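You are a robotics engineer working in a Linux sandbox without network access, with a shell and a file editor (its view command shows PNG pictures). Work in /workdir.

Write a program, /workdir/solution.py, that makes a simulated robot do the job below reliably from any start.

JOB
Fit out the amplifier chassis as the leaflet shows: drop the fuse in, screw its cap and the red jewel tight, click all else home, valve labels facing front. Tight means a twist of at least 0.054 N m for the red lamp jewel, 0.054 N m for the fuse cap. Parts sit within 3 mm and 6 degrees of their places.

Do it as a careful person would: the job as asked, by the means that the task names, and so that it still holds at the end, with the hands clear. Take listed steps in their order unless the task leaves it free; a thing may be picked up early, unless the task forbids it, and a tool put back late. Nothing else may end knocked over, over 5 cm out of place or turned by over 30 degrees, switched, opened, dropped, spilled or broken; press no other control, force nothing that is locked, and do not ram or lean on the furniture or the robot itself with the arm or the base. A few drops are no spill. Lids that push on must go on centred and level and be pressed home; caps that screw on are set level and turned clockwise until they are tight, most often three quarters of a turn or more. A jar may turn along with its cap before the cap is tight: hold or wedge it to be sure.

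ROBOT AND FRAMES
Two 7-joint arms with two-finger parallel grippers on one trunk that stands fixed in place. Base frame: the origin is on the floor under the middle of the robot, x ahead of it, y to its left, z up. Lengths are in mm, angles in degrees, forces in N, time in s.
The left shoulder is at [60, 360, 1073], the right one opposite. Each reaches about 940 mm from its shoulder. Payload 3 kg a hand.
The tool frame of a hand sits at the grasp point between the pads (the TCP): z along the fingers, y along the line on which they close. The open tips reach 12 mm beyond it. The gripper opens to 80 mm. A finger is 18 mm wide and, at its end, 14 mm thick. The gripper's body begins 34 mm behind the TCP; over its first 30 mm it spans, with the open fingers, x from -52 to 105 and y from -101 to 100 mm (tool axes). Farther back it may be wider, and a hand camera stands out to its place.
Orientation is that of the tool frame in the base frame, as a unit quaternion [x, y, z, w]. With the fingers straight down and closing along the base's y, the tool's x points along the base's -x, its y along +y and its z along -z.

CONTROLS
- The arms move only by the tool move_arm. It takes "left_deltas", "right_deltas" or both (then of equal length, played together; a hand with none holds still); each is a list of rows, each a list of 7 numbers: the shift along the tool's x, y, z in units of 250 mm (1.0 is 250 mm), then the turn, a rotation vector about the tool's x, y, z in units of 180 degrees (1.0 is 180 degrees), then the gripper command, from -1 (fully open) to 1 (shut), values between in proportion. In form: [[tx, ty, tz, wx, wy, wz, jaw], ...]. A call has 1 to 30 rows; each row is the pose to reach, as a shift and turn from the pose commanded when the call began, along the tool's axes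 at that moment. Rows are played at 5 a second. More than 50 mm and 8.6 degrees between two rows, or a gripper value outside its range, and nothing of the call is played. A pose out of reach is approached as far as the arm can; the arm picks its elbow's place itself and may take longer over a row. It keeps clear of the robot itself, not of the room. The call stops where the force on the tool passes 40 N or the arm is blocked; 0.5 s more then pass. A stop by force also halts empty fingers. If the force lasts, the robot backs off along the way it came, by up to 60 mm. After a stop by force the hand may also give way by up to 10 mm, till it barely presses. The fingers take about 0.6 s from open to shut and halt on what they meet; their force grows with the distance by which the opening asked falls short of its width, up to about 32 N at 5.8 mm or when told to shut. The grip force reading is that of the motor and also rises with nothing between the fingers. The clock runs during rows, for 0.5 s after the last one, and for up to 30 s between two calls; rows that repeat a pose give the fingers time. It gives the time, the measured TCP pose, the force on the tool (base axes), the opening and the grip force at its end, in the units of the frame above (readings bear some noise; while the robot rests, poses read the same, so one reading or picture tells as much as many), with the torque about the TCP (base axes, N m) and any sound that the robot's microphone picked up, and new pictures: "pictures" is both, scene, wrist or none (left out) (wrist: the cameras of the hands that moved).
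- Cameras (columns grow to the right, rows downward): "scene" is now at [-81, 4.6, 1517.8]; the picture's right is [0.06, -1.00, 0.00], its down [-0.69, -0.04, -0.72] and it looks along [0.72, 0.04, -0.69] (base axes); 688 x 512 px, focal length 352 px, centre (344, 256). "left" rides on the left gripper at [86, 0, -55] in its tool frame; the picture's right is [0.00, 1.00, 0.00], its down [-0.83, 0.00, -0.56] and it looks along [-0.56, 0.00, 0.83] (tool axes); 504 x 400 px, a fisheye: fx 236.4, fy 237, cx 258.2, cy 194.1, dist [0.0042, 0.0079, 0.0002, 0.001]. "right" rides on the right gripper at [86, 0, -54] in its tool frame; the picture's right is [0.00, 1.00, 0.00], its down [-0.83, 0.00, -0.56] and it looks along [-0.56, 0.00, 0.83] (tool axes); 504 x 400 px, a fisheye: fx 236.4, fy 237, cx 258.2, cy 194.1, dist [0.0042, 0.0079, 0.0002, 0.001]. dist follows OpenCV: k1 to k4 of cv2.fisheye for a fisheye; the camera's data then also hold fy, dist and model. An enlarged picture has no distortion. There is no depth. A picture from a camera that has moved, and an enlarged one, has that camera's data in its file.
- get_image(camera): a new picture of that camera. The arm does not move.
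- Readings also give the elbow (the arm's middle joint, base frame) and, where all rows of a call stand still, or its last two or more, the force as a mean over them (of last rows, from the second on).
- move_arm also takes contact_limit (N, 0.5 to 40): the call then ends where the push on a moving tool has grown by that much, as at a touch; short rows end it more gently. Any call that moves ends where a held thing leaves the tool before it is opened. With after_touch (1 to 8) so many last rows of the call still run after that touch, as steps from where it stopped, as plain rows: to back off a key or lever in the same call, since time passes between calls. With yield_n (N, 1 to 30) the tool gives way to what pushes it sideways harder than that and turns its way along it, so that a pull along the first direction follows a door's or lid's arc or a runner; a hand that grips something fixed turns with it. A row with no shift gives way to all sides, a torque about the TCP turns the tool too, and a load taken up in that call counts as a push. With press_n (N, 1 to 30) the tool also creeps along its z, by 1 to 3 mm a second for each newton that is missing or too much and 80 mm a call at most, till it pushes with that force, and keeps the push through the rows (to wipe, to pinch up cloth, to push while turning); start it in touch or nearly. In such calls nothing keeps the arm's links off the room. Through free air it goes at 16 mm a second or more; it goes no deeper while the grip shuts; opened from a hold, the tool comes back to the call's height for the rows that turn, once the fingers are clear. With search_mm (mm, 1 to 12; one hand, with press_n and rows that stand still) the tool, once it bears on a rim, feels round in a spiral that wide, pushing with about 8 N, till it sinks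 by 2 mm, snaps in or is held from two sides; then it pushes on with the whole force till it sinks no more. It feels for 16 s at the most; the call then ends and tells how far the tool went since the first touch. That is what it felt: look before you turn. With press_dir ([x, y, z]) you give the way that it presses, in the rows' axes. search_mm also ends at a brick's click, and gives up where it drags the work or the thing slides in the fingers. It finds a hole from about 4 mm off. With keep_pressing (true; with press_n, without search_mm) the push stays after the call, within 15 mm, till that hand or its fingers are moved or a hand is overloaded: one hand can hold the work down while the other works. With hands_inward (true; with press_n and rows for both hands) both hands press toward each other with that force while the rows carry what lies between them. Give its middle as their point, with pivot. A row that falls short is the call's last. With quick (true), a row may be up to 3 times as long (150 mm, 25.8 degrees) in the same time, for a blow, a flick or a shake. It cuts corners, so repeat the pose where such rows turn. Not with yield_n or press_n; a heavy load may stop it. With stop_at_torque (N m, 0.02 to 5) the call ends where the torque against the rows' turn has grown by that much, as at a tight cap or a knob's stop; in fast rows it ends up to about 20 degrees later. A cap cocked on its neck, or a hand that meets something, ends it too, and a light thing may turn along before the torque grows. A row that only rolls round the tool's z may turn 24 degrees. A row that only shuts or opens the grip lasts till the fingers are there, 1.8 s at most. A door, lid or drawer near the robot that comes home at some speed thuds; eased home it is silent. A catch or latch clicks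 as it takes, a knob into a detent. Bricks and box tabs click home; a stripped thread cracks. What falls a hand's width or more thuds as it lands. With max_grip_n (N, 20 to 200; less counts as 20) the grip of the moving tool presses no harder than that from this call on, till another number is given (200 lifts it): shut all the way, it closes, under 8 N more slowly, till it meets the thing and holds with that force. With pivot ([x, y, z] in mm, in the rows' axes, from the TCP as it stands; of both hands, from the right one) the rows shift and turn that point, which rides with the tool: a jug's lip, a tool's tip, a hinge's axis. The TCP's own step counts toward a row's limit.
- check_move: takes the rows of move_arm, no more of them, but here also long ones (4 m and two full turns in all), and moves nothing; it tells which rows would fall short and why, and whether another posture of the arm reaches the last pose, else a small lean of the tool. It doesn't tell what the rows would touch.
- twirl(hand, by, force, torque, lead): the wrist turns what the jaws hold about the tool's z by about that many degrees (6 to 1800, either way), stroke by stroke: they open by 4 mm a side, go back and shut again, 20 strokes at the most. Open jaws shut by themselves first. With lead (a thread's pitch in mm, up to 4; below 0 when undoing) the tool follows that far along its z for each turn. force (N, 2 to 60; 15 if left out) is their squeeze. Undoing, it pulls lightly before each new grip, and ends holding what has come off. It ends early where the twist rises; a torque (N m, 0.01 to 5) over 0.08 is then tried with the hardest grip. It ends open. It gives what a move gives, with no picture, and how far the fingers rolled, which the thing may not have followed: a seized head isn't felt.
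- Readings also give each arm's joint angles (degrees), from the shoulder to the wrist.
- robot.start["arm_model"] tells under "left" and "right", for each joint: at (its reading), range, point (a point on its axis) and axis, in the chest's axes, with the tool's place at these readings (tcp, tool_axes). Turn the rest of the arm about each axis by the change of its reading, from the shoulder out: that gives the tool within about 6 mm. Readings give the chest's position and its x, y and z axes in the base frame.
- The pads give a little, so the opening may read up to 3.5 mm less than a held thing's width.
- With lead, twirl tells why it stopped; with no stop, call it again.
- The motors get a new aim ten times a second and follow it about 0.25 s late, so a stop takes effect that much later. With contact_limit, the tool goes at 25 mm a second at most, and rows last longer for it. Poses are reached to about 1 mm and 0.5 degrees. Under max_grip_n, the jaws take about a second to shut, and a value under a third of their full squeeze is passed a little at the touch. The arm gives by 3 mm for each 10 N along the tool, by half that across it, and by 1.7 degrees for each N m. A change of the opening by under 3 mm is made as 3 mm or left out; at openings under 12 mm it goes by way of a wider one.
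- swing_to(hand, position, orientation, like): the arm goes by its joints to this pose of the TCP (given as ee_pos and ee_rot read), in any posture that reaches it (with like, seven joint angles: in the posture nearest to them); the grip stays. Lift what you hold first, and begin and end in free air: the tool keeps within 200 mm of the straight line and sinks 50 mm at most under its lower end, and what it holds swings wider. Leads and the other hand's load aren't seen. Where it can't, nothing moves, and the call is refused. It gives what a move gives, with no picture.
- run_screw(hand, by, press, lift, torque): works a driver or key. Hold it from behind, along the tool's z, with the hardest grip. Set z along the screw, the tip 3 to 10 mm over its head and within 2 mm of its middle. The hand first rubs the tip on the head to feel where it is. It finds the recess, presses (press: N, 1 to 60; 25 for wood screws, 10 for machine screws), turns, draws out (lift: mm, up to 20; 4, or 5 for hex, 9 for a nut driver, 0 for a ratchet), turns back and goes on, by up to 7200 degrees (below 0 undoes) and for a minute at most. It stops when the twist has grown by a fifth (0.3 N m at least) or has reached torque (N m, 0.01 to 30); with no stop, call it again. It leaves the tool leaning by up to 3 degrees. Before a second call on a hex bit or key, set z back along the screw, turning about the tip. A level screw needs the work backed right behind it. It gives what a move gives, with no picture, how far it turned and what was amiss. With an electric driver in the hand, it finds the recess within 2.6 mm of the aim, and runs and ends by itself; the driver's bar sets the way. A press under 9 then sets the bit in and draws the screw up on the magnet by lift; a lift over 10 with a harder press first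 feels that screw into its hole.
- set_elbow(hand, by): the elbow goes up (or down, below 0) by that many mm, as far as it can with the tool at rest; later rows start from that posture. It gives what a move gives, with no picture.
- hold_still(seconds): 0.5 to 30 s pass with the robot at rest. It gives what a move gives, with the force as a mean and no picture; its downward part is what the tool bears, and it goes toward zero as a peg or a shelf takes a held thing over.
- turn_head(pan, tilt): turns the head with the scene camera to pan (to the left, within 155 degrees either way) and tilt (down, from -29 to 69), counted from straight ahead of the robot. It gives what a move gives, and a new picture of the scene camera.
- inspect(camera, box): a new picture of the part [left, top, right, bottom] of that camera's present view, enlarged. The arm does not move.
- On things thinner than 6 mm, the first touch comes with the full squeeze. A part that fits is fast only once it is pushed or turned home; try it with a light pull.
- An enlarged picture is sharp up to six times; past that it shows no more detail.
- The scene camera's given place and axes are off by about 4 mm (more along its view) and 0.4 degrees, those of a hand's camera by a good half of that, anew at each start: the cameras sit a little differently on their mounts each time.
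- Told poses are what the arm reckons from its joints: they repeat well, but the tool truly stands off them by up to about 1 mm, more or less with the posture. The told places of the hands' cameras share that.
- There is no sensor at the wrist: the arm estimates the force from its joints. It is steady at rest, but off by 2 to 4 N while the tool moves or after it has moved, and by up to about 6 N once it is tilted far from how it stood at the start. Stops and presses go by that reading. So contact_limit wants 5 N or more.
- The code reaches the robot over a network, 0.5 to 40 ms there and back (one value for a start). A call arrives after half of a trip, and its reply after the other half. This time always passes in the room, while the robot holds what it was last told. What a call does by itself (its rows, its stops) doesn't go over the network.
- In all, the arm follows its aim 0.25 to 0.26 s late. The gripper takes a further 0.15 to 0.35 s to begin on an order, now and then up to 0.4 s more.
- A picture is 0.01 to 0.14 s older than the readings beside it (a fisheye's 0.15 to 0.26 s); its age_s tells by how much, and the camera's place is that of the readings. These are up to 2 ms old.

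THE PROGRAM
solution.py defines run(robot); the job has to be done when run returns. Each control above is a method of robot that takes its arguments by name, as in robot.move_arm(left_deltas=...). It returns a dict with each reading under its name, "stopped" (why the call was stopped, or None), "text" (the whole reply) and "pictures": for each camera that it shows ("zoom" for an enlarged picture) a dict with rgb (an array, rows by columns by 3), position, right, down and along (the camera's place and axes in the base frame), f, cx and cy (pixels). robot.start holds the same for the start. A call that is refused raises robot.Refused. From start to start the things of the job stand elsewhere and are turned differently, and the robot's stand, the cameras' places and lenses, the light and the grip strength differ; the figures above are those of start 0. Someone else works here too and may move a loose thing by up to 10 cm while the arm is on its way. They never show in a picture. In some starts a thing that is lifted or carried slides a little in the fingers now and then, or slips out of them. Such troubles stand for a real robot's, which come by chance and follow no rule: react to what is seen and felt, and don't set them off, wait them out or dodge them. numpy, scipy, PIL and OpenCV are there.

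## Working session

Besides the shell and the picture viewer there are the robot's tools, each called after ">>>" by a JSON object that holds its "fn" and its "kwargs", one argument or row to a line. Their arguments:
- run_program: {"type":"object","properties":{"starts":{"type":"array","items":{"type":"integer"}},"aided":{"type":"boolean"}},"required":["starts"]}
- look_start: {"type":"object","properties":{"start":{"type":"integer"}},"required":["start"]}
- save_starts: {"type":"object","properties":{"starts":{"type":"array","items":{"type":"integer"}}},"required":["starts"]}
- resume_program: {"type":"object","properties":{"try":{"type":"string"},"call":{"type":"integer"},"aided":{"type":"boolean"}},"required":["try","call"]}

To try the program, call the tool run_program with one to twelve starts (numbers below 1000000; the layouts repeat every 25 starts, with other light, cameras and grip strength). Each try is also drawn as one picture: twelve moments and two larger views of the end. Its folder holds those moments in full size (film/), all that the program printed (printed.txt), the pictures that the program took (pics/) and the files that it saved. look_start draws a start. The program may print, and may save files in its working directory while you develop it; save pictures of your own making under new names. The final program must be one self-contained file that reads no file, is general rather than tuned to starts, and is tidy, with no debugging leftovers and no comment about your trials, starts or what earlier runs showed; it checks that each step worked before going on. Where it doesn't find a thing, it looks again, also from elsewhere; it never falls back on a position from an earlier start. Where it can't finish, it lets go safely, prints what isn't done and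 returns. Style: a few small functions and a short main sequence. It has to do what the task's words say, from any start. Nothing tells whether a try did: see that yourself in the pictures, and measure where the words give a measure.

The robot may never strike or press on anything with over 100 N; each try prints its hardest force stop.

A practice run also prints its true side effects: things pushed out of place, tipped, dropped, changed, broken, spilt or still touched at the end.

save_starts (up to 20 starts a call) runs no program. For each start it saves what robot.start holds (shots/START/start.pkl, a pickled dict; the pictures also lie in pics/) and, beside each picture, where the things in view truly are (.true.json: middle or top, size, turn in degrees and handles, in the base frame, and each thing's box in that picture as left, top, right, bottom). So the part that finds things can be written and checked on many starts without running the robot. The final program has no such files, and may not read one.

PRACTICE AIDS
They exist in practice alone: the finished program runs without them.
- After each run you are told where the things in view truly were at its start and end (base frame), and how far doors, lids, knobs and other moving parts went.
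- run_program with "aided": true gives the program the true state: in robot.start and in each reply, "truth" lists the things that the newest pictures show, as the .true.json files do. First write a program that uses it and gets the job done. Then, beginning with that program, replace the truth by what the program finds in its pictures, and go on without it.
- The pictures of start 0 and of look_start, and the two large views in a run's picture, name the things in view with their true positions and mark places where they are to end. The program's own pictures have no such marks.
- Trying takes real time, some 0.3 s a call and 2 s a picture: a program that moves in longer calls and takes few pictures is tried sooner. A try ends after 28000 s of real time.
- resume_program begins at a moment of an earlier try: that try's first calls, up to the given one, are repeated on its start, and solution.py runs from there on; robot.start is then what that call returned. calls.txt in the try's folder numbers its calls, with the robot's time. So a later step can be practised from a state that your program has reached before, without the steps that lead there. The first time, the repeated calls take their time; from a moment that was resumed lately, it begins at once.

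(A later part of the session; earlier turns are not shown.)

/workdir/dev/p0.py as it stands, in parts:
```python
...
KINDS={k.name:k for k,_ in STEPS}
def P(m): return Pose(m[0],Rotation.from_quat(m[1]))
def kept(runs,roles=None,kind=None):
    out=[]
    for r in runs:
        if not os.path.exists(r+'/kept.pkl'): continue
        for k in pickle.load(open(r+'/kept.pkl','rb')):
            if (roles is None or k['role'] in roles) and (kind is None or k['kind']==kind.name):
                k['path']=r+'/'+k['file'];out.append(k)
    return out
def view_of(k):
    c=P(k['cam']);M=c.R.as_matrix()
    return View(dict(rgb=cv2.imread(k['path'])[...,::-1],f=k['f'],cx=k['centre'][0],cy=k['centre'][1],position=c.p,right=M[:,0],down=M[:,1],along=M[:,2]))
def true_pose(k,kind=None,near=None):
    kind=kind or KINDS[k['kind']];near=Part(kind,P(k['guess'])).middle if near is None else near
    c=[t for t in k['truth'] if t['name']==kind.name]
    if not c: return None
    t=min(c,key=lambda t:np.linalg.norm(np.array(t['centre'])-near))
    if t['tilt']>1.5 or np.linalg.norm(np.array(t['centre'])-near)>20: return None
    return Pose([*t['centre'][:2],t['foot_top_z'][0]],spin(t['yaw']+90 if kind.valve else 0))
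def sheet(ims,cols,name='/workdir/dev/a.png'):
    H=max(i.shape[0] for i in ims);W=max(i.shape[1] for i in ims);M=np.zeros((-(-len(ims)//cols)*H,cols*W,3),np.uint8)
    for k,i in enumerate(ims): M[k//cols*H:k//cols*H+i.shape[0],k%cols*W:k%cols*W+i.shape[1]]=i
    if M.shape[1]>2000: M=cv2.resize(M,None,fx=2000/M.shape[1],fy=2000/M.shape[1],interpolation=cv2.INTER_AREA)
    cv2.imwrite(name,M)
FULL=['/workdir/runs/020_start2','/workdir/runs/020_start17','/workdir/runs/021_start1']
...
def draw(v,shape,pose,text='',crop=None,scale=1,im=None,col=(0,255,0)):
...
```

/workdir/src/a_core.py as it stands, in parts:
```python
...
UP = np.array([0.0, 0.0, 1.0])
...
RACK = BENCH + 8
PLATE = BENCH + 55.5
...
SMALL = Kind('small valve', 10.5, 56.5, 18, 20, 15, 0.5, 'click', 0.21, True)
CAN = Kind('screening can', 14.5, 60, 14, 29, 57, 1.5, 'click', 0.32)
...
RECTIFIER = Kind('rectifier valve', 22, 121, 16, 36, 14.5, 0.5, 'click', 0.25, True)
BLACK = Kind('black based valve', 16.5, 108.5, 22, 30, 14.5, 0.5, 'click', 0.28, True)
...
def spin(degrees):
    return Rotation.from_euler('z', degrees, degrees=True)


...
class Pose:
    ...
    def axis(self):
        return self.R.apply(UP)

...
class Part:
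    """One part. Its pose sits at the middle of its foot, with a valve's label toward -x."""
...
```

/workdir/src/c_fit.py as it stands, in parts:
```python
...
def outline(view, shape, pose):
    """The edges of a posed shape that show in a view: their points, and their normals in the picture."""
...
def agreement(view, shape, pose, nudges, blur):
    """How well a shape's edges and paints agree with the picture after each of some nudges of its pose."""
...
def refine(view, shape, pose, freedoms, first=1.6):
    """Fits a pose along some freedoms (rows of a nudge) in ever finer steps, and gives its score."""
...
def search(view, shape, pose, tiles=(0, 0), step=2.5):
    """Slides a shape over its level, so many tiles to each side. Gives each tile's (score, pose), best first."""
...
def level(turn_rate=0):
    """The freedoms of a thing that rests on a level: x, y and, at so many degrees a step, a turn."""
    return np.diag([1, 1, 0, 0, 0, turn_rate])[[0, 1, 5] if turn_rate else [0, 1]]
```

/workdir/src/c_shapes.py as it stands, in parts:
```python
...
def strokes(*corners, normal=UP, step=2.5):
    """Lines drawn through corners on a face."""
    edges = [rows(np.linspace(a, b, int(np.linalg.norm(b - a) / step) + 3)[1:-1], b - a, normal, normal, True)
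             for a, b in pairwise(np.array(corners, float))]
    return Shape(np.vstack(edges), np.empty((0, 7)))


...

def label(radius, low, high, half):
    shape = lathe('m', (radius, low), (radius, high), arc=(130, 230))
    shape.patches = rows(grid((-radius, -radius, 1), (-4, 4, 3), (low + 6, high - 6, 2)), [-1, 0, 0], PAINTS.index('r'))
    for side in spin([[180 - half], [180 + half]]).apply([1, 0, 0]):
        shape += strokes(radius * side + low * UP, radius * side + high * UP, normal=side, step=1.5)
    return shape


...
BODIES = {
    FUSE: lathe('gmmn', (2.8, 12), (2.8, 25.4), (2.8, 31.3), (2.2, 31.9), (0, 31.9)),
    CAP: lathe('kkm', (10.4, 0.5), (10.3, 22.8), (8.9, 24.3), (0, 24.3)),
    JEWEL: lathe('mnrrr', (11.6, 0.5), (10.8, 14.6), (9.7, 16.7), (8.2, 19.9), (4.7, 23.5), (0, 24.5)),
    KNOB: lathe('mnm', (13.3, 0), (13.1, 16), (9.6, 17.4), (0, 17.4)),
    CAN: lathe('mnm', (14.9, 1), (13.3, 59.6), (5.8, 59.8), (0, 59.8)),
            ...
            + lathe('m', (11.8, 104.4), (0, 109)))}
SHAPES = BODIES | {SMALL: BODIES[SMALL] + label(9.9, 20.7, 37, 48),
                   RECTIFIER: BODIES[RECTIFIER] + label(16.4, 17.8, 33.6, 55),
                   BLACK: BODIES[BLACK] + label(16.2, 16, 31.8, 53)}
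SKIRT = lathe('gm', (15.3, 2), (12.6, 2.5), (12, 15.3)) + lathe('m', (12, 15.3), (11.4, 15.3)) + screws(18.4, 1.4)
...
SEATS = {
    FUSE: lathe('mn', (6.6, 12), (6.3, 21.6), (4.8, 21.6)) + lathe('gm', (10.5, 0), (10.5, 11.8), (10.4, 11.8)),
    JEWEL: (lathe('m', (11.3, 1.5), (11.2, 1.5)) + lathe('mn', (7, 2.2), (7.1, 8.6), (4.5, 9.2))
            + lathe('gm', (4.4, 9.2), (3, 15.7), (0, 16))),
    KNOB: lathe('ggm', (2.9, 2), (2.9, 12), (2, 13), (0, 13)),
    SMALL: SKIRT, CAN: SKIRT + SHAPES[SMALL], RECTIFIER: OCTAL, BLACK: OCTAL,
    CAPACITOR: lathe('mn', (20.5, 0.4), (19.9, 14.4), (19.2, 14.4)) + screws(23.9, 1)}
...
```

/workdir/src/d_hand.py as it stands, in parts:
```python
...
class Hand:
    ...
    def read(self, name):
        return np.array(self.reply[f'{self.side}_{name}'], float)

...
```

View /workdir/dev/a.png

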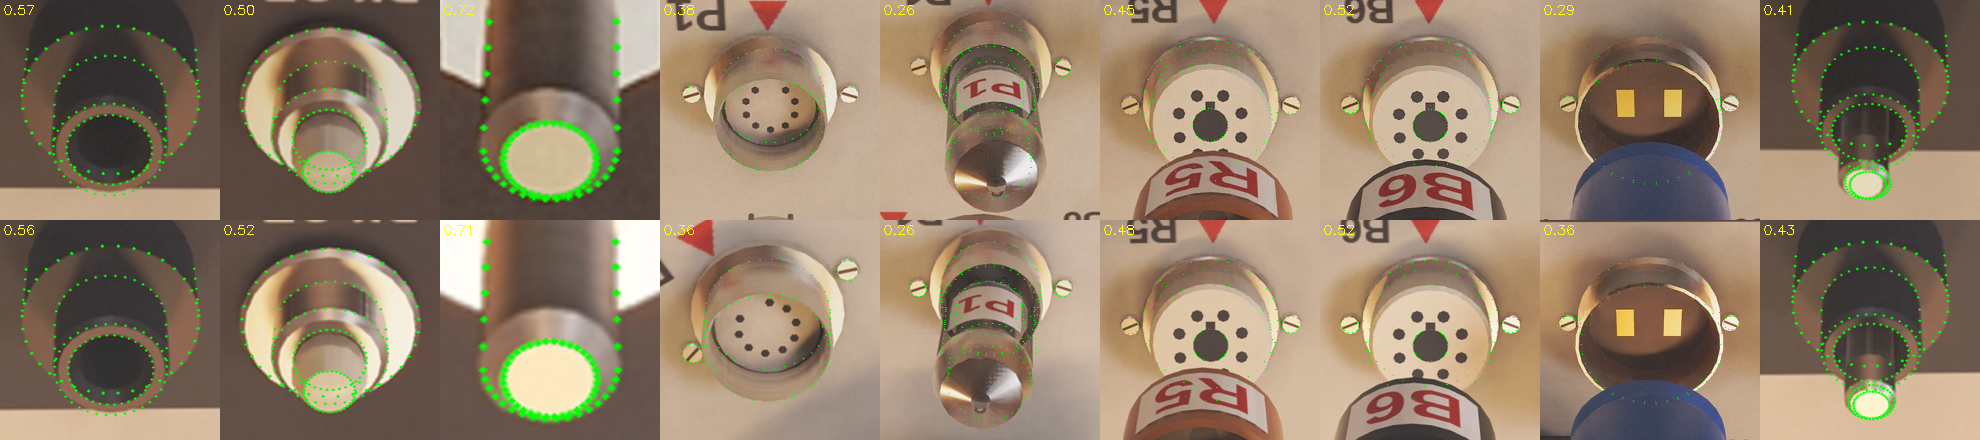

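```bash
cd /workdir; cat > dev/q8.py <<'EOF'
exec(open('/workdir/dev/p0.py').read())
kind=CAN
for name,sh,z in(('skirt',SKIRT,0),('valve',SHAPES[SMALL],.5),('valve',SHAPES[SMALL],2),('both',SEATS[CAN],0)):
    r=[]
    for run in FULL:
        K=kept([run])
        for i,k in enumerate(K):
            if k['role']=='seat' and KINDS[k['kind']] is kind:
                g=P(k['guess'])+(z-kind.home)*UP
                t=min([t for t in k['truth'] if t['name']==SMALL.name],key=lambda t:np.linalg.norm(t['centre'][:2]-g.p[:2]))
                s,f=refine(view_of(k),sh,g,level());r.append((*(f.p[:2]-t['centre'][:2]),s*10,t['foot_top_z'][0]-PLATE,t['yaw']+90-g.yaw))
    print(name,z);print(np.array(r).T)
EOF
python3 dev/q8.py
cat > dev/q9.py <<'EOF'
exec(open('/workdir/dev/p0.py').read())
def axes(*rows): return np.array([np.r_[a,b] for a,b in rows],float)
Z=np.zeros(3)
for k in kept(FULL,['held']):
    kind=KINDS[k['kind']];v=view_of(k);g=P(k['guess']);sh=SHAPES[kind];tool=P(k['tool'])
    y=tool.R.apply([0,1,0]);z=g.axis;x=np.cross(y,z)
    t=min([t for t in k['truth'] if t['name']==kind.name],key=lambda t:np.linalg.norm(t['centre']-Part(kind,g).middle))
    turn=[(Z,z*50/kind.radius)]*kind.valve
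    a=refine(v,sh,g,axes((x,Z),(y,Z),*turn),.8)
    sl=np.arange(-24,24.1,1.)[:,None]*np.r_[z,Z];g2=g+sl[agreement(v,sh,g,sl,1).argmax(),:3]
    b=refine(v,sh,g2,axes((z,Z),(y,Z),*turn),.8)
    c=refine(v,sh,max(a,b,key=score_of)[1],axes((x,Z),(z,Z),(-x*.5,y*57/kind.height)),1.6)
    tr=np.array([*t['centre'][:2],t['foot_top_z'][0]])
    loc=lambda p:np.array([x,y,z])@(p-g.p)
    print(kind.name[:9].ljust(9),'true',loc(tr),f'| A {a[0]:.2f}',loc(a[1].p)[:2],f'| B {b[0]:.2f}',loc(b[1].p)[1:],f'| C {c[0]:.2f}',loc(c[1].p)[::2],f'{np.degrees(np.arcsin(c[1].axis@x)):.1f}',f"yaw {b[1].yaw-t['yaw']-90:.1f}"*kind.valve)
EOF
python3 dev/q9.py
```

```text
skirt 0
[[-0.5 -1.4 -0.2 -0.   0.9 -0.2 -1.  -0.8 -1.3 -1.3]
 [-0.3 -0.5 -0.3  0.8 -0.2  0.8  1.   1.   1.9  1.5]
 [ 3.4  3.2  3.7  3.3  3.1  3.4  3.4  3.9  3.9  3.6]
 [ 3.5  7.5  0.5  0.5  0.5  0.5  0.5  0.5  0.5  0.5]
 [ 2.9  6.9 -0.1 -0.1  1.9 -0.1 -0.4  0.6 -0.4 -0.4]]
valve 0.5
[[ 1.5  3.  -0.2 -0.  -0.1 -0.2 -0.2 -0.2  0.5  0.9]
 [ 0.9 -0.3 -0.3  0.8  1.8  0.8 -0.2  0.8  0.7 -0.3]
 [ 2.9  2.7  3.9  4.   3.2  4.1  2.8  3.4  2.8  3. ]
 [ 3.5  7.5  0.5  0.5  0.5  0.5  0.5  0.5  0.5  0.5]
 [ 2.9  6.9 -0.1 -0.1  1.9 -0.1 -0.4  0.6 -0.4 -0.4]]
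valve 2
[[ 1.5  2.4 -1.  -0.8 -0.9 -1.  -0.4 -1.2 -0.7 -0.5]
 [ 1.1 -0.3 -0.1  0.8  1.6  0.8  0.6  1.   1.3 -0.1]
 [ 3.1  2.9  3.9  4.1  3.2  3.9  2.9  3.8  3.2  3. ]
 [ 3.5  7.5  0.5  0.5  0.5  0.5  0.5  0.5  0.5  0.5]
 [ 2.9  6.9 -0.1 -0.1  1.9 -0.1 -0.4  0.6 -0.4 -0.4]]
both 0
[[-0.5  1.8 -0.2  0.2  0.7 -0.2 -1.2 -0.8 -1.5 -1.3]
 [-0.3 -0.3 -0.3  0.8 -0.2  0.8  1.   1.   1.7  1.5]
 [ 2.6  1.9  3.4  3.4  2.4  3.5  2.8  2.9  2.8  2.6]
 [ 3.5  7.5  0.5  0.5  0.5  0.5  0.5  0.5  0.5  0.5]
 [ 2.9  6.9 -0.1 -0.1  1.9 -0.1 -0.4  0.6 -0.4 -0.4]]
cartridge true [ 0.1 -0.2  0.2] | A 0.51 [ 0.4 -0. ] | B 0.50 [-0.   0.4] | C 0.60 [ 4.  -0.2] -5.7 
fuse cap  true [0.2 0.3 0.1] | A 0.51 [0.6 0.4] | B 0.60 [0.4 0.4] | C 0.62 [-0.5  0.6] 0.5 
red lamp  true [-0.2  0.3 -0.3] | A 0.35 [-0.6  0.2] | B 0.38 [ 0.  -0.6] | C 0.38 [-0.1 -0.4] -0.5 
amplifier true [ 0.  -0.3  0.4] | A 0.40 [ 0.2 -0.4] | B 0.43 [-0.4  0.2] | C 0.48 [0.  0.4] -1.3 
amplifier true [-0.3  1.1 -0.2] | A 0.40 [-0.2  0.6] | B 0.39 [ 0.6 -0. ] | C 0.46 [-0.7  0.2] 0.7 
small val true [0.5 0.3 0.3] | A 0.41 [ 0.2 -0.2] | B 0.37 [-0.2 -0. ] | C 0.48 [ 0.9 -0.6] 0.2 yaw -2.6
small val true [0.3 0.4 0.2] | A 0.46 [0.6 0.2] | B 0.37 [0.2 0.4] | C 0.51 [ 1.4 -0.8] 0.4 yaw -3.8
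small val true [-0.3 -0.1 -0.1] | A 0.49 [0.2 0. ] | B 0.48 [0. 0.] | C 0.52 [ 0.5 -0.4] 0.2 yaw 7.7
screening true [ 0.  -0.9  0.2] | A 0.55 [0.4 0. ] | B 0.53 [0.  0.4] | C 0.62 [ 0.8 -0.8] 0.8 
screening true [-0.3 -0.1  0.1] | A 0.48 [-0.2 -0.4] | B 0.47 [-0.6 -0.2] | C 0.51 [-0.  -0.8] 0.8 
screening true [ 0.1 -0.6  0.3] | A 0.53 [0. 0.] | B 0.53 [0. 0.] | C 0.61 [ 0.7 -1.2] 0.9 
screening true [-0.7 -0.6  0.1] | A 0.44 [-0.4 -0.2] | B 0.44 [-0.4 -0.4] | C 0.44 [ 0.4 -1.2] 0.8 
screening true [0.1 0.3 0.1] | A 0.52 [1.  0.4] | B 0.50 [0.6 0.6] | C 0.59 [ 0.9 -0.6] 0.9 
screening true [ 0.5 -0.3 -0.3] | A 0.50 [ 0.8 -0.2] | B 0.43 [-0.2  0.6] | C 0.53 [ 1.5 -1.2] 0.9 
blue smoo true [-0.2 -0.5  0.1] | A 0.68 [-0.  -0.2] | B 0.68 [-0.2  0. ] | C 0.69 [ 0.1 -0.2] 0.2 
blue smoo true [-0.4  0.9  0.1] | A 0.61 [-0.2  0.4] | B 0.62 [ 0.4 -0.2] | C 0.63 [ 0.4 -0.4] -0.0 
blue smoo true [ 0.4 -0.5 -0.5] | A 0.67 [0.6 0.4] | B 0.56 [0.4 0.4] | C 0.68 [ 0.7 -0.2] 0.2 
rectifier true [0.3 0.3 0. ] | A 0.44 [ 0.4 -0.6] | B 0.42 [-0.6  0.2] | C 0.44 [0.5 0. ] -0.1 yaw -2.5
black bas true [ 1.1 -0.2  0.4] | A 0.50 [ 0.  -0.2] | B 0.51 [-0.2  0.2] | C 0.52 [-0.4  0.6] -0.2 yaw 3.6
black bas true [-0.5  0.4 -0.1] | A 0.47 [-0.8  0.2] | B 0.43 [ 0.4 -0.4] | C 0.49 [-1.5  0.8] -0.1 yaw 6.2
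cartridge true [-0.4  0.8  0. ] | A 0.51 [-0.6  0.2] | B 0.51 [ 0.2 -0.4] | C 0.60 [1.8 0. ] -4.3 
fuse cap  true [-0.2 -0.9 -0.3] | A 0.59 [-0.8 -1. ] | B 0.49 [-1.  -0.4] | C 0.60 [-1.   0.2] 0.0 
red lamp  true [-0.1  1.   0. ] | A 0.30 [-0.4  0.4] | B 0.32 [-0.  -0.6] | C 0.36 [ 0.5 -0.4] -2.4 
amplifier true [ 0.7  0.5 -0.2] | A 0.43 [-0.4 -0.2] | B 0.39 [-0.2 -0.2] | C 0.52 [-0.6  0.4] -1.3 
amplifier true [ 0.9 -1.1  0.3] | A 0.45 [0.6 0. ] | B 0.45 [-0.   0.4] | C 0.50 [0.6 0.2] -1.3 
amplifier true [-0.6 -0.2  0.1] | A 0.41 [-0.6 -0.4] | B 0.36 [-0.6 -0.4] | C 0.46 [-0.9  0.6] -2.0 
amplifier true [ 0.6  0.2 -0.1] | A 0.45 [0.4 0.4] | B 0.44 [0.4 0.4] | C 0.48 [0.6 0.2] -1.3 
small val true [ 0.7 -0.5 -0.5] | A 0.36 [0.6 0.6] | B 0.31 [0.6 0.2] | C 0.43 [ 1.4 -0.8] 0.4 yaw 8.7
small val true [ 0.2 -0.8 -0.4] | A 0.42 [ 0.6 -0. ] | B 0.40 [0.2 0.4] | C 0.45 [ 0.7 -0.4] 0.6 yaw -4.8
small val true [-0.  -0.3 -0.6] | A 0.48 [0.4 0.4] | B 0.46 [0.4 0.4] | C 0.48 [0.4 0. ] -0.0 yaw 6.0
screening true [ 0.  -0.7  0.1] | A 0.53 [-0.6 -0.8] | B 0.56 [-0.8 -0.4] | C 0.61 [-0.2 -0.6] 0.8 
screening true [ 0.1 -1.2 -0.6] | A 0.48 [ 1. -0.] | B 0.38 [0.  0.6] | C 0.51 [ 1.7 -1.2] 1.0 
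screening true [-0.3  0.5  0.1] | A 0.50 [-0.4  0.6] | B 0.54 [ 0.6 -0.4] | C 0.60 [ 0.6 -1.2] 0.8 
screening true [ 0.1 -0.5 -0.6] | A 0.39 [-0.2  0.8] | B 0.40 [ 0.6 -0.2] | C 0.45 [ 0.7 -1.2] 1.0 
screening true [-0.6  1.   0.5] | A 0.51 [0.6 0.6] | B 0.53 [0.6 0.4] | C 0.54 [ 0.4 -0.4] 0.8 
screening true [-0.5 -0.1  0.1] | A 0.50 [0.  0.4] | B 0.50 [0.4 0. ] | C 0.51 [ 0.6 -0.6] 0.4 
blue smoo true [-0.4  0.3  0.2] | A 0.55 [-0.4 -0.2] | B 0.56 [-0.2 -0.2] | C 0.59 [-0.1 -1. ] 2.0 
blue smoo true [-0.5  0.3  0.2] | A 0.56 [-1. -0.] | B 0.50 [-0.  -0.4] | C 0.58 [-0.8 -0.4] 0.7 
rectifier true [-0.2 -0.8 -6.5] | A 0.24 [-2.8  0.4] | B 0.46 [ 0.2 -6.8] | C 0.46 [ 0.2 -6.6] -0.2 yaw 4.6
black bas true [-1.2 -1.2  0.1] | A 0.53 [-1.6 -0.2] | B 0.48 [-0.2 -1. ] | C 0.54 [-1.2 -0. ] -0.2 yaw 1.3
black bas true [-0.5 -0.2 -0.3] | A 0.50 [-1.   0.8] | B 0.46 [ 0.8 -0.4] | C 0.50 [-1.3  0.2] -0.1 yaw -3.7
cartridge true [ 0.6 -0.7 -0.5] | A 0.55 [ 1.  -0.2] | B 0.53 [0.  0.6] | C 0.65 [ 4.4 -0.6] -4.3 
fuse cap  true [ 0.5 -1.5  0. ] | A 0.47 [ 0.4 -0.6] | B 0.56 [-0.6  0.4] | C 0.65 [-0.8  0.8] 0.0 
red lamp  true [ 0.4 -0.4 -0.4] | A 0.37 [ 0.4 -0.2] | B 0.35 [-0.2  0.4] | C 0.37 [ 0.4 -0. ] -0.0 
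amplifier true [-0.2 -1.7 -0.2] | A 0.48 [-0.  -0.2] | B 0.48 [-0.2 -0. ] | C 0.55 [-0.9  0.4] 0.7 
amplifier true [-0.7  0.5  0.4] | A 0.37 [-0.2 -0.2] | B 0.35 [-0.2  0.6] | C 0.53 [-1.2  1.4] -1.3 
amplifier true [ 0.3 -1.2  0.2] | A 0.43 [0.2 0. ] | B 0.45 [-0.   0.2] | C 0.50 [-0.2  0.4] -1.3 
small val true [-0.3 -1.2  0.6] | A 0.43 [ 0.6 -0. ] | B 0.41 [-0.   0.4] | C 0.45 [ 0.9 -0.4] 0.2 yaw 7.4
small val true [-0.9 -0.2  0.1] | A 0.46 [-0.6 -0. ] | B 0.46 [ 0.  -0.4] | C 0.47 [-0.4 -0.4] 0.4 yaw 7.0
small val true [-0.1 -1.2  0. ] | A 0.56 [-0.4 -0.2] | B 0.57 [-0.2 -0.2] | C 0.57 [-0.4 -0.2] 0.4 yaw -0.4
screening true [ 1.  -1.1 -0. ] | A 0.51 [1. 0.] | B 0.43 [0.  0.8] | C 0.51 [ 1.3 -0.6] 0.6 
screening true [ 1.1 -1.  -0.2] | A 0.55 [0.6 0.4] | B 0.49 [0.4 0.2] | C 0.61 [ 1.7 -0.8] 0.6 
screening true [ 0.7 -1.5  0.4] | A 0.43 [ 2.  -0.4] | B 0.46 [-0.2  0.6] | C 0.50 [-0.4  0.4] 0.8 
screening true [-0.1  0.2  0.4] | A 0.55 [-0.   0.4] | B 0.55 [ 0.4 -0. ] | C 0.54 [-0. -0.] -0.0 
blue smoo true [ -0.7   0.3 -13. ] | A 0.28 [ 0.2 -0.2] | B 0.57 [ -0.3 -12.8] | C 0.60 [ -0.4 -13. ] 0.7 
blue smoo true [-0.6  0.4  0.1] | A 0.56 [ 0.4 -0.2] | B 0.61 [-0.2  0.2] | C 0.67 [-0.6  0.4] 0.4 
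rectifier true [-0.9 -1.1  0. ] | A 0.42 [-1.2  0.2] | B 0.39 [ 0.2 -0.8] | C 0.43 [-1.  -0.4] 0.2 yaw 6.3
black bas true [-0.4  0.1  0.2] | A 0.46 [-0.6  0.2] | B 0.43 [ 0.2 -0.4] | C 0.47 [-1.   0.6] -0.2 yaw 2.6
black bas true [-1.2 -0.5 -0.2] | A 0.47 [-1.2 -0.2] | B 0.36 [-0.4 -1. ] | C 0.49 [-1.7  0.8] -0.3 yaw -0.8
```

```bash
cd /workdir; sed -i 's/CAN: SKIRT + SHAPES\[SMALL\]/CAN: SKIRT/' src/c_shapes.py; cat > dev/q10.py <<'EOF'
exec(open('/workdir/dev/p0.py').read())
Z6=np.zeros((1,6));ims=[]
def sides(r,lo,hi,half):
    sh=None
    for side in spin([[180 - half], [180 + half]]).apply([1, 0, 0]):
        s=strokes(r * side + lo * UP, r * side + hi * UP, normal=side, step=1);sh=s if sh is None else sh+s
    return sh
for kind,(r0,lo,hi,h0) in ((SMALL,(9.9,20.7,37,48)),(RECTIFIER,(16.4,17.8,33.6,55)),(BLACK,(16.2,16,31.8,53))):
    items=[]
    for k in kept(FULL,['pick','held','done'],kind):
        p=true_pose(k)
        if p: v=view_of(k);items.append((v,refine(v,BODIES[kind],p,level(),.8)[1],k['role']))
    for r in sorted(glob.glob('/workdir/runs/021_*'))[:6]:
        K=kept([r],['scene'])[:3]
        if len(K)<3: continue
        v=view_of(K[2]);t=[t for t in K[2]['truth'] if t['name']==kind.name][0]
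        p=search(v,SHAPES[kind],Pose([*t['centre'][:2],RACK],spin(t['yaw']+90)))[0][1];items.append((v,refine(v,SHAPES[kind],p,level(),.8)[1],'scene'))
    print(kind.name)
    for role in('pick','held','done','scene'):
        out=[]
        for r in (r0-.5,r0,r0+.5):
            H=np.arange(30,70,1.);S=[np.mean([agreement(v,sides(r,lo,hi,h),p,Z6,.15)[0] for v,p,ro in items if ro==role]) for h in H]
            out.append(f'r{r:.1f} h{H[np.argmax(S)]:.0f} {max(S):.2f}')
        print('  ',role,out)
        v,p,_=[i for i in items if i[2]==role][0];ims.append(draw(v,label(r0,lo,hi,h0),p,role,300,5))
sheet(ims,4)
EOF
python3 dev/q10.py
```

```text
small valve
   pick ['r9.4 h59 0.44', 'r9.9 h54 0.48', 'r10.4 h49 0.57']
   held ['r9.4 h60 0.31', 'r9.9 h54 0.34', 'r10.4 h49 0.43']
   done ['r9.4 h60 0.51', 'r9.9 h54 0.56', 'r10.4 h50 0.61']
   scene ['r9.4 h49 0.84', 'r9.9 h49 0.80', 'r10.4 h47 0.79']
rectifier valveTraceback (most recent call last):
  File "/workdir/dev/q10.py", line 22, in <module>
    H=np.arange(30,70,1.);S=[np.mean([agreement(v,sides(r,lo,hi,h),p,Z6,.15)[0] for v,p,ro in items if ro==role]) for h in H]
                                      ~~~~~~~~~^^^^^^^^^^^^^^^^^^^^^^^^^^^^^
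  File "<string>", line 26, in agreement
  File "<string>", line 60, in sample
cv2.error: OpenCV(4.12.0) /io/opencv/modules/imgproc/src/imgwarp.cpp:1703: error: (-215:Assertion failed) !_map1.empty() in function 'remap'
```

View /workdir/dev/a.png

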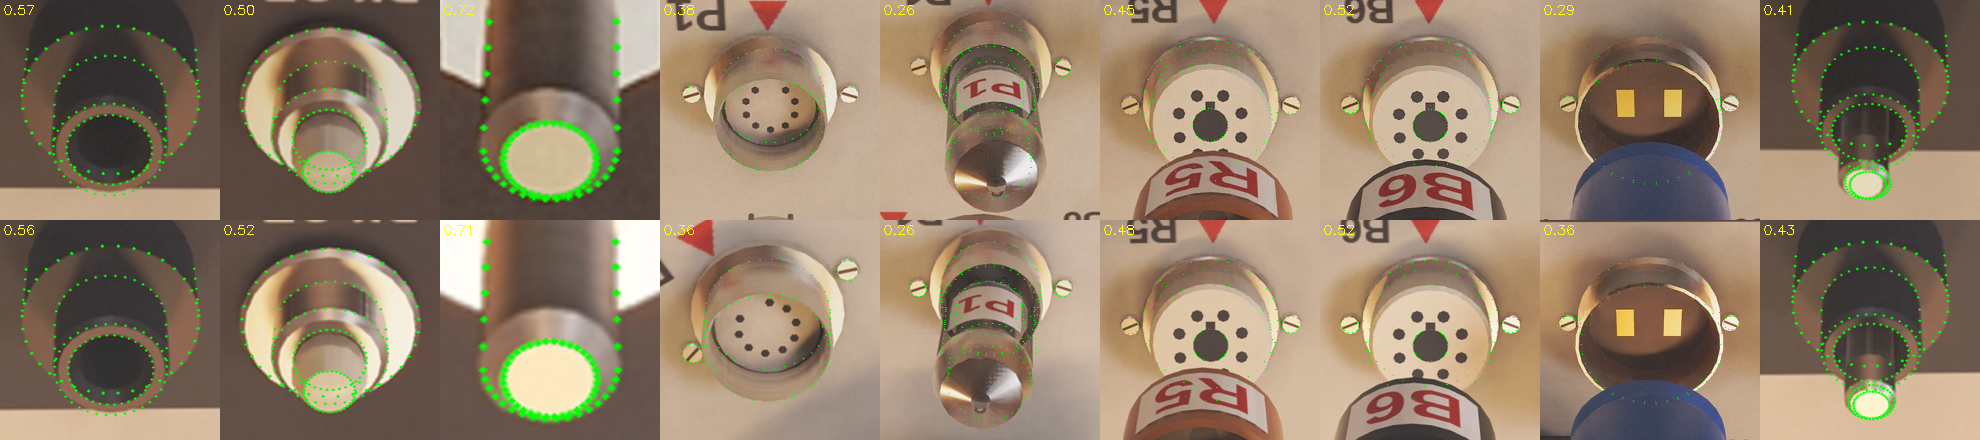

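```bash
cd /workdir; python3 - <<'EOF'
s=open('dev/q10.py').read()
s=s.replace("agreement(v,sides(r,lo,hi,h),p,Z6,.15)[0] for","(agreement(v,sides(r,lo,hi,h),p,Z6,.15)[0] if len(outline(v,sides(r,lo,hi,h),p)[0]) else 0) for").replace("(9.9,20.7,37,48)","(10.5,20.7,37,48)")
open('dev/q10.py','w').write(s)
EOF
python3 dev/q10.py
```

```text
small valve
   pick ['r10.0 h53 0.49', 'r10.5 h48 0.61', 'r11.0 h64 0.67']
   held ['r10.0 h53 0.35', 'r10.5 h48 0.44', 'r11.0 h46 0.40']
   done ['r10.0 h53 0.57', 'r10.5 h49 0.62', 'r11.0 h45 0.61']
   scene ['r10.0 h49 0.79', 'r10.5 h47 0.79', 'r11.0 h47 0.76']
rectifier valve
   pick ['r15.9 h51 0.48', 'r16.4 h48 0.61', 'r16.9 h45 0.66']
   held ['r15.9 h63 0.47', 'r16.4 h56 0.52', 'r16.9 h52 0.54']
   done ['r15.9 h60 0.18', 'r16.4 h59 0.27', 'r16.9 h58 0.31']
   scene ['r15.9 h48 0.52', 'r16.4 h48 0.50', 'r16.9 h47 0.49']
black based valve
   pick ['r15.7 h53 0.48', 'r16.2 h49 0.59', 'r16.7 h47 0.64']
   held ['r15.7 h52 0.40', 'r16.2 h66 0.53', 'r16.7 h69 0.64']
   done ['r15.7 h53 0.31', 'r16.2 h50 0.37', 'r16.7 h48 0.42']
   scene ['r15.7 h49 0.72', 'r16.2 h49 0.66', 'r16.7 h48 0.60']
```

View /workdir/dev/a.png

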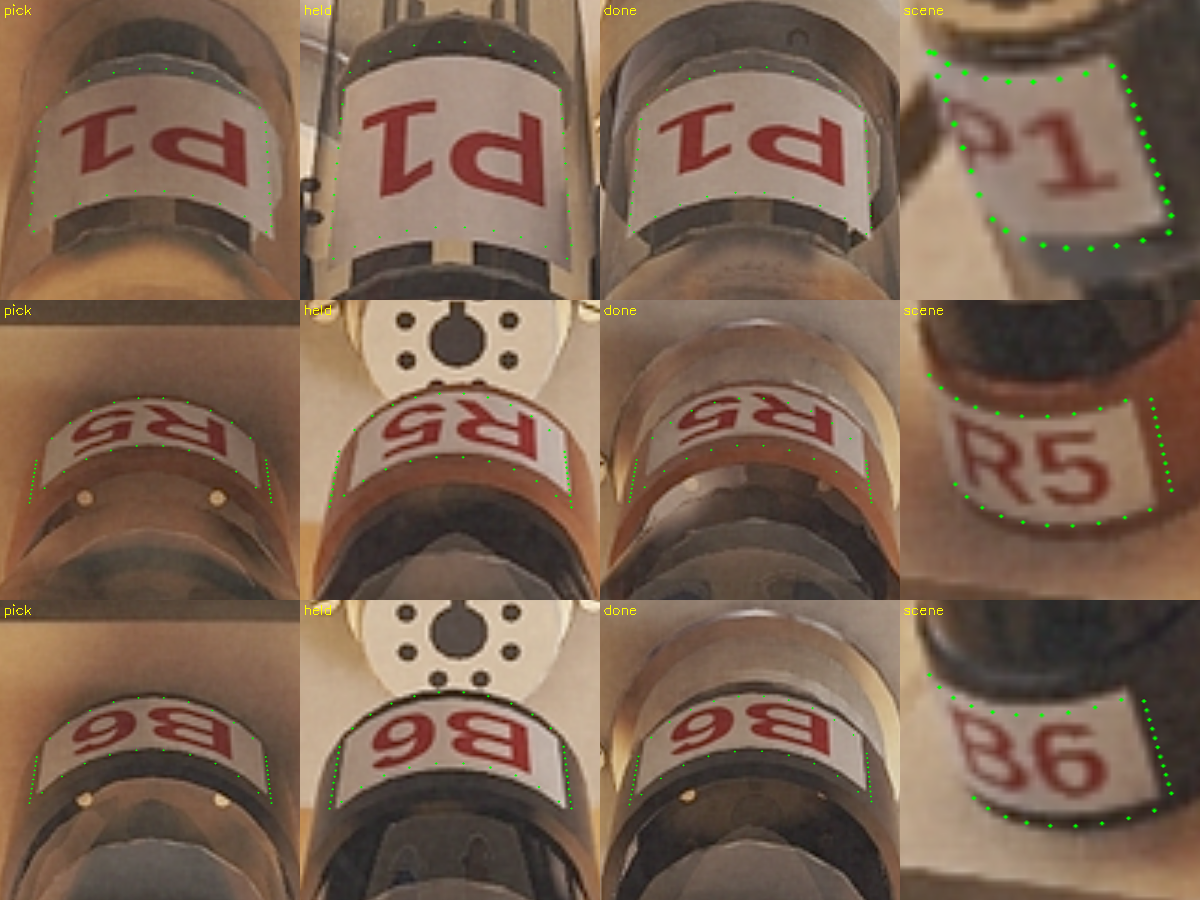

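```bash
cd /workdir; python3 - <<'EOF'
s=open('src/c_shapes.py').read()
s=s.replace("def label(radius, low, high, half):","def label(radius, low, high):").replace("spin([[180 - half], [180 + half]])","spin([[132], [228]])")
s=s.replace("label(9.9, 20.7, 37, 48)","label(10.5, 21.2, 37.3)").replace("label(16.4, 17.8, 33.6, 55)","label(16.5, 17.6, 33.2)").replace("label(16.2, 16, 31.8, 53)","label(16.5, 16, 31.6)")
s=s.replace("normal=side, step=1.5)","normal=side, step=1)")
open('src/c_shapes.py','w').write(s)
EOF
cat > dev/q11.py <<'EOF'
exec(open('/workdir/dev/p0.py').read())
for kind in (SMALL,RECTIFIER,BLACK):
    sh=SHAPES[kind];fr=level(50/kind.radius)
    for role in('pick','held'):
        e=[]
        for k in kept(FULL,[role],kind):
            p=true_pose(k)
            if p:
                v=view_of(k)
                for d in(-8,8): s,f=refine(v,sh,search(v,sh,p*Pose(R=spin(d)))[0][1],fr,.8);e.append((f.yaw-p.yaw,s*10))
        print(kind.name,role,np.array(e).T[0],np.min(e,0)[1]/10)
    e=[]
    for r in sorted(glob.glob('/workdir/runs/02[01]_*')):
        K=kept([r],['scene'])[:3]
        if len(K)<3: continue
        v=view_of(K[2])
        for t in [t for t in K[2]['truth'] if t['name']==kind.name]:
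            s0,p=search(v,sh,Pose([*t['centre'][:2],RACK]))[0];s,f=refine(v,sh,p,fr,1.6);e.append((f.yaw-t['yaw']-90,s*10,s0*10))
    print('  scene',np.array(e).T[0],'\n   ',np.min(e,0)[1:]/10*100)
EOF
python3 dev/q11.py
```

```text
small valve pick [-0.4 11.8 -0.4 -0.6  0.6  0.4 -1.3 -1.5 -1.3 -0.6 -0.4 -0.6 -1.3 -1.5  0.6  0.4  0.6  0.4] 0.5033642368128908
small valve held [-1.3 10.9 -1.3 -0.6 -0.4 -0.6 -1.3 10.9 -4.2 -4.4 -1.3 -1.5 -1.3  9.  -2.3 -1.5  0.6  1.3] 0.3303319534477194
  scene [-1.7 -0.8  0.2 -1.  -1.9 -1.9  2.   0.   0.  -3.2 -2.2 -2.2 -0.5 -0.5 -0.5 -0.7 -0.7 -0.7 -1.1 -1.1 -1.1 -1.8 -1.8 -1.8 -0.9 -0.9  0.1 -1.9 -1.   6.7 -2.  -2.  -2. ] 
    [22.1 15.8]
rectifier valve pick [-1.6  1.6 -2.1  1.6 -2.1  1.6] 0.35528901144994585
rectifier valve held [-7.1 12.5 -3.9 14.4 -3.5 14.4] 0.40992404299772633
  scene [-2.4 -1.4 -0.8 -2.5 -1.8  0.9 -0.8 -1.5 -0.7 -2.3 -2.5] 
    [42.4 34.7]
black based valve pick [-1.9 -0.5 -1.9 -0.5 -0.7  0.1  0.5  0.1 -0.7 -0.5 -0.1 -0.5] 0.42213058210311305
black based valve held [-16.5   0.7  -1.3  -0.5  -1.3   0.7  -3.2  15.3  -3.2  -0.5  -1.3  16.5] 0.4414971178936157
  scene [-1.5 -2.7 -2.4 -3.   0.4 -1.4 -3.4 -4.   0.3 -2.1  0.2 -2.3 -1.6 -3.4 -0.6 -1.8 -1.  -1.6  0.  -1.8 -1.8 -3.6] 
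    [42.2 35.4]
```

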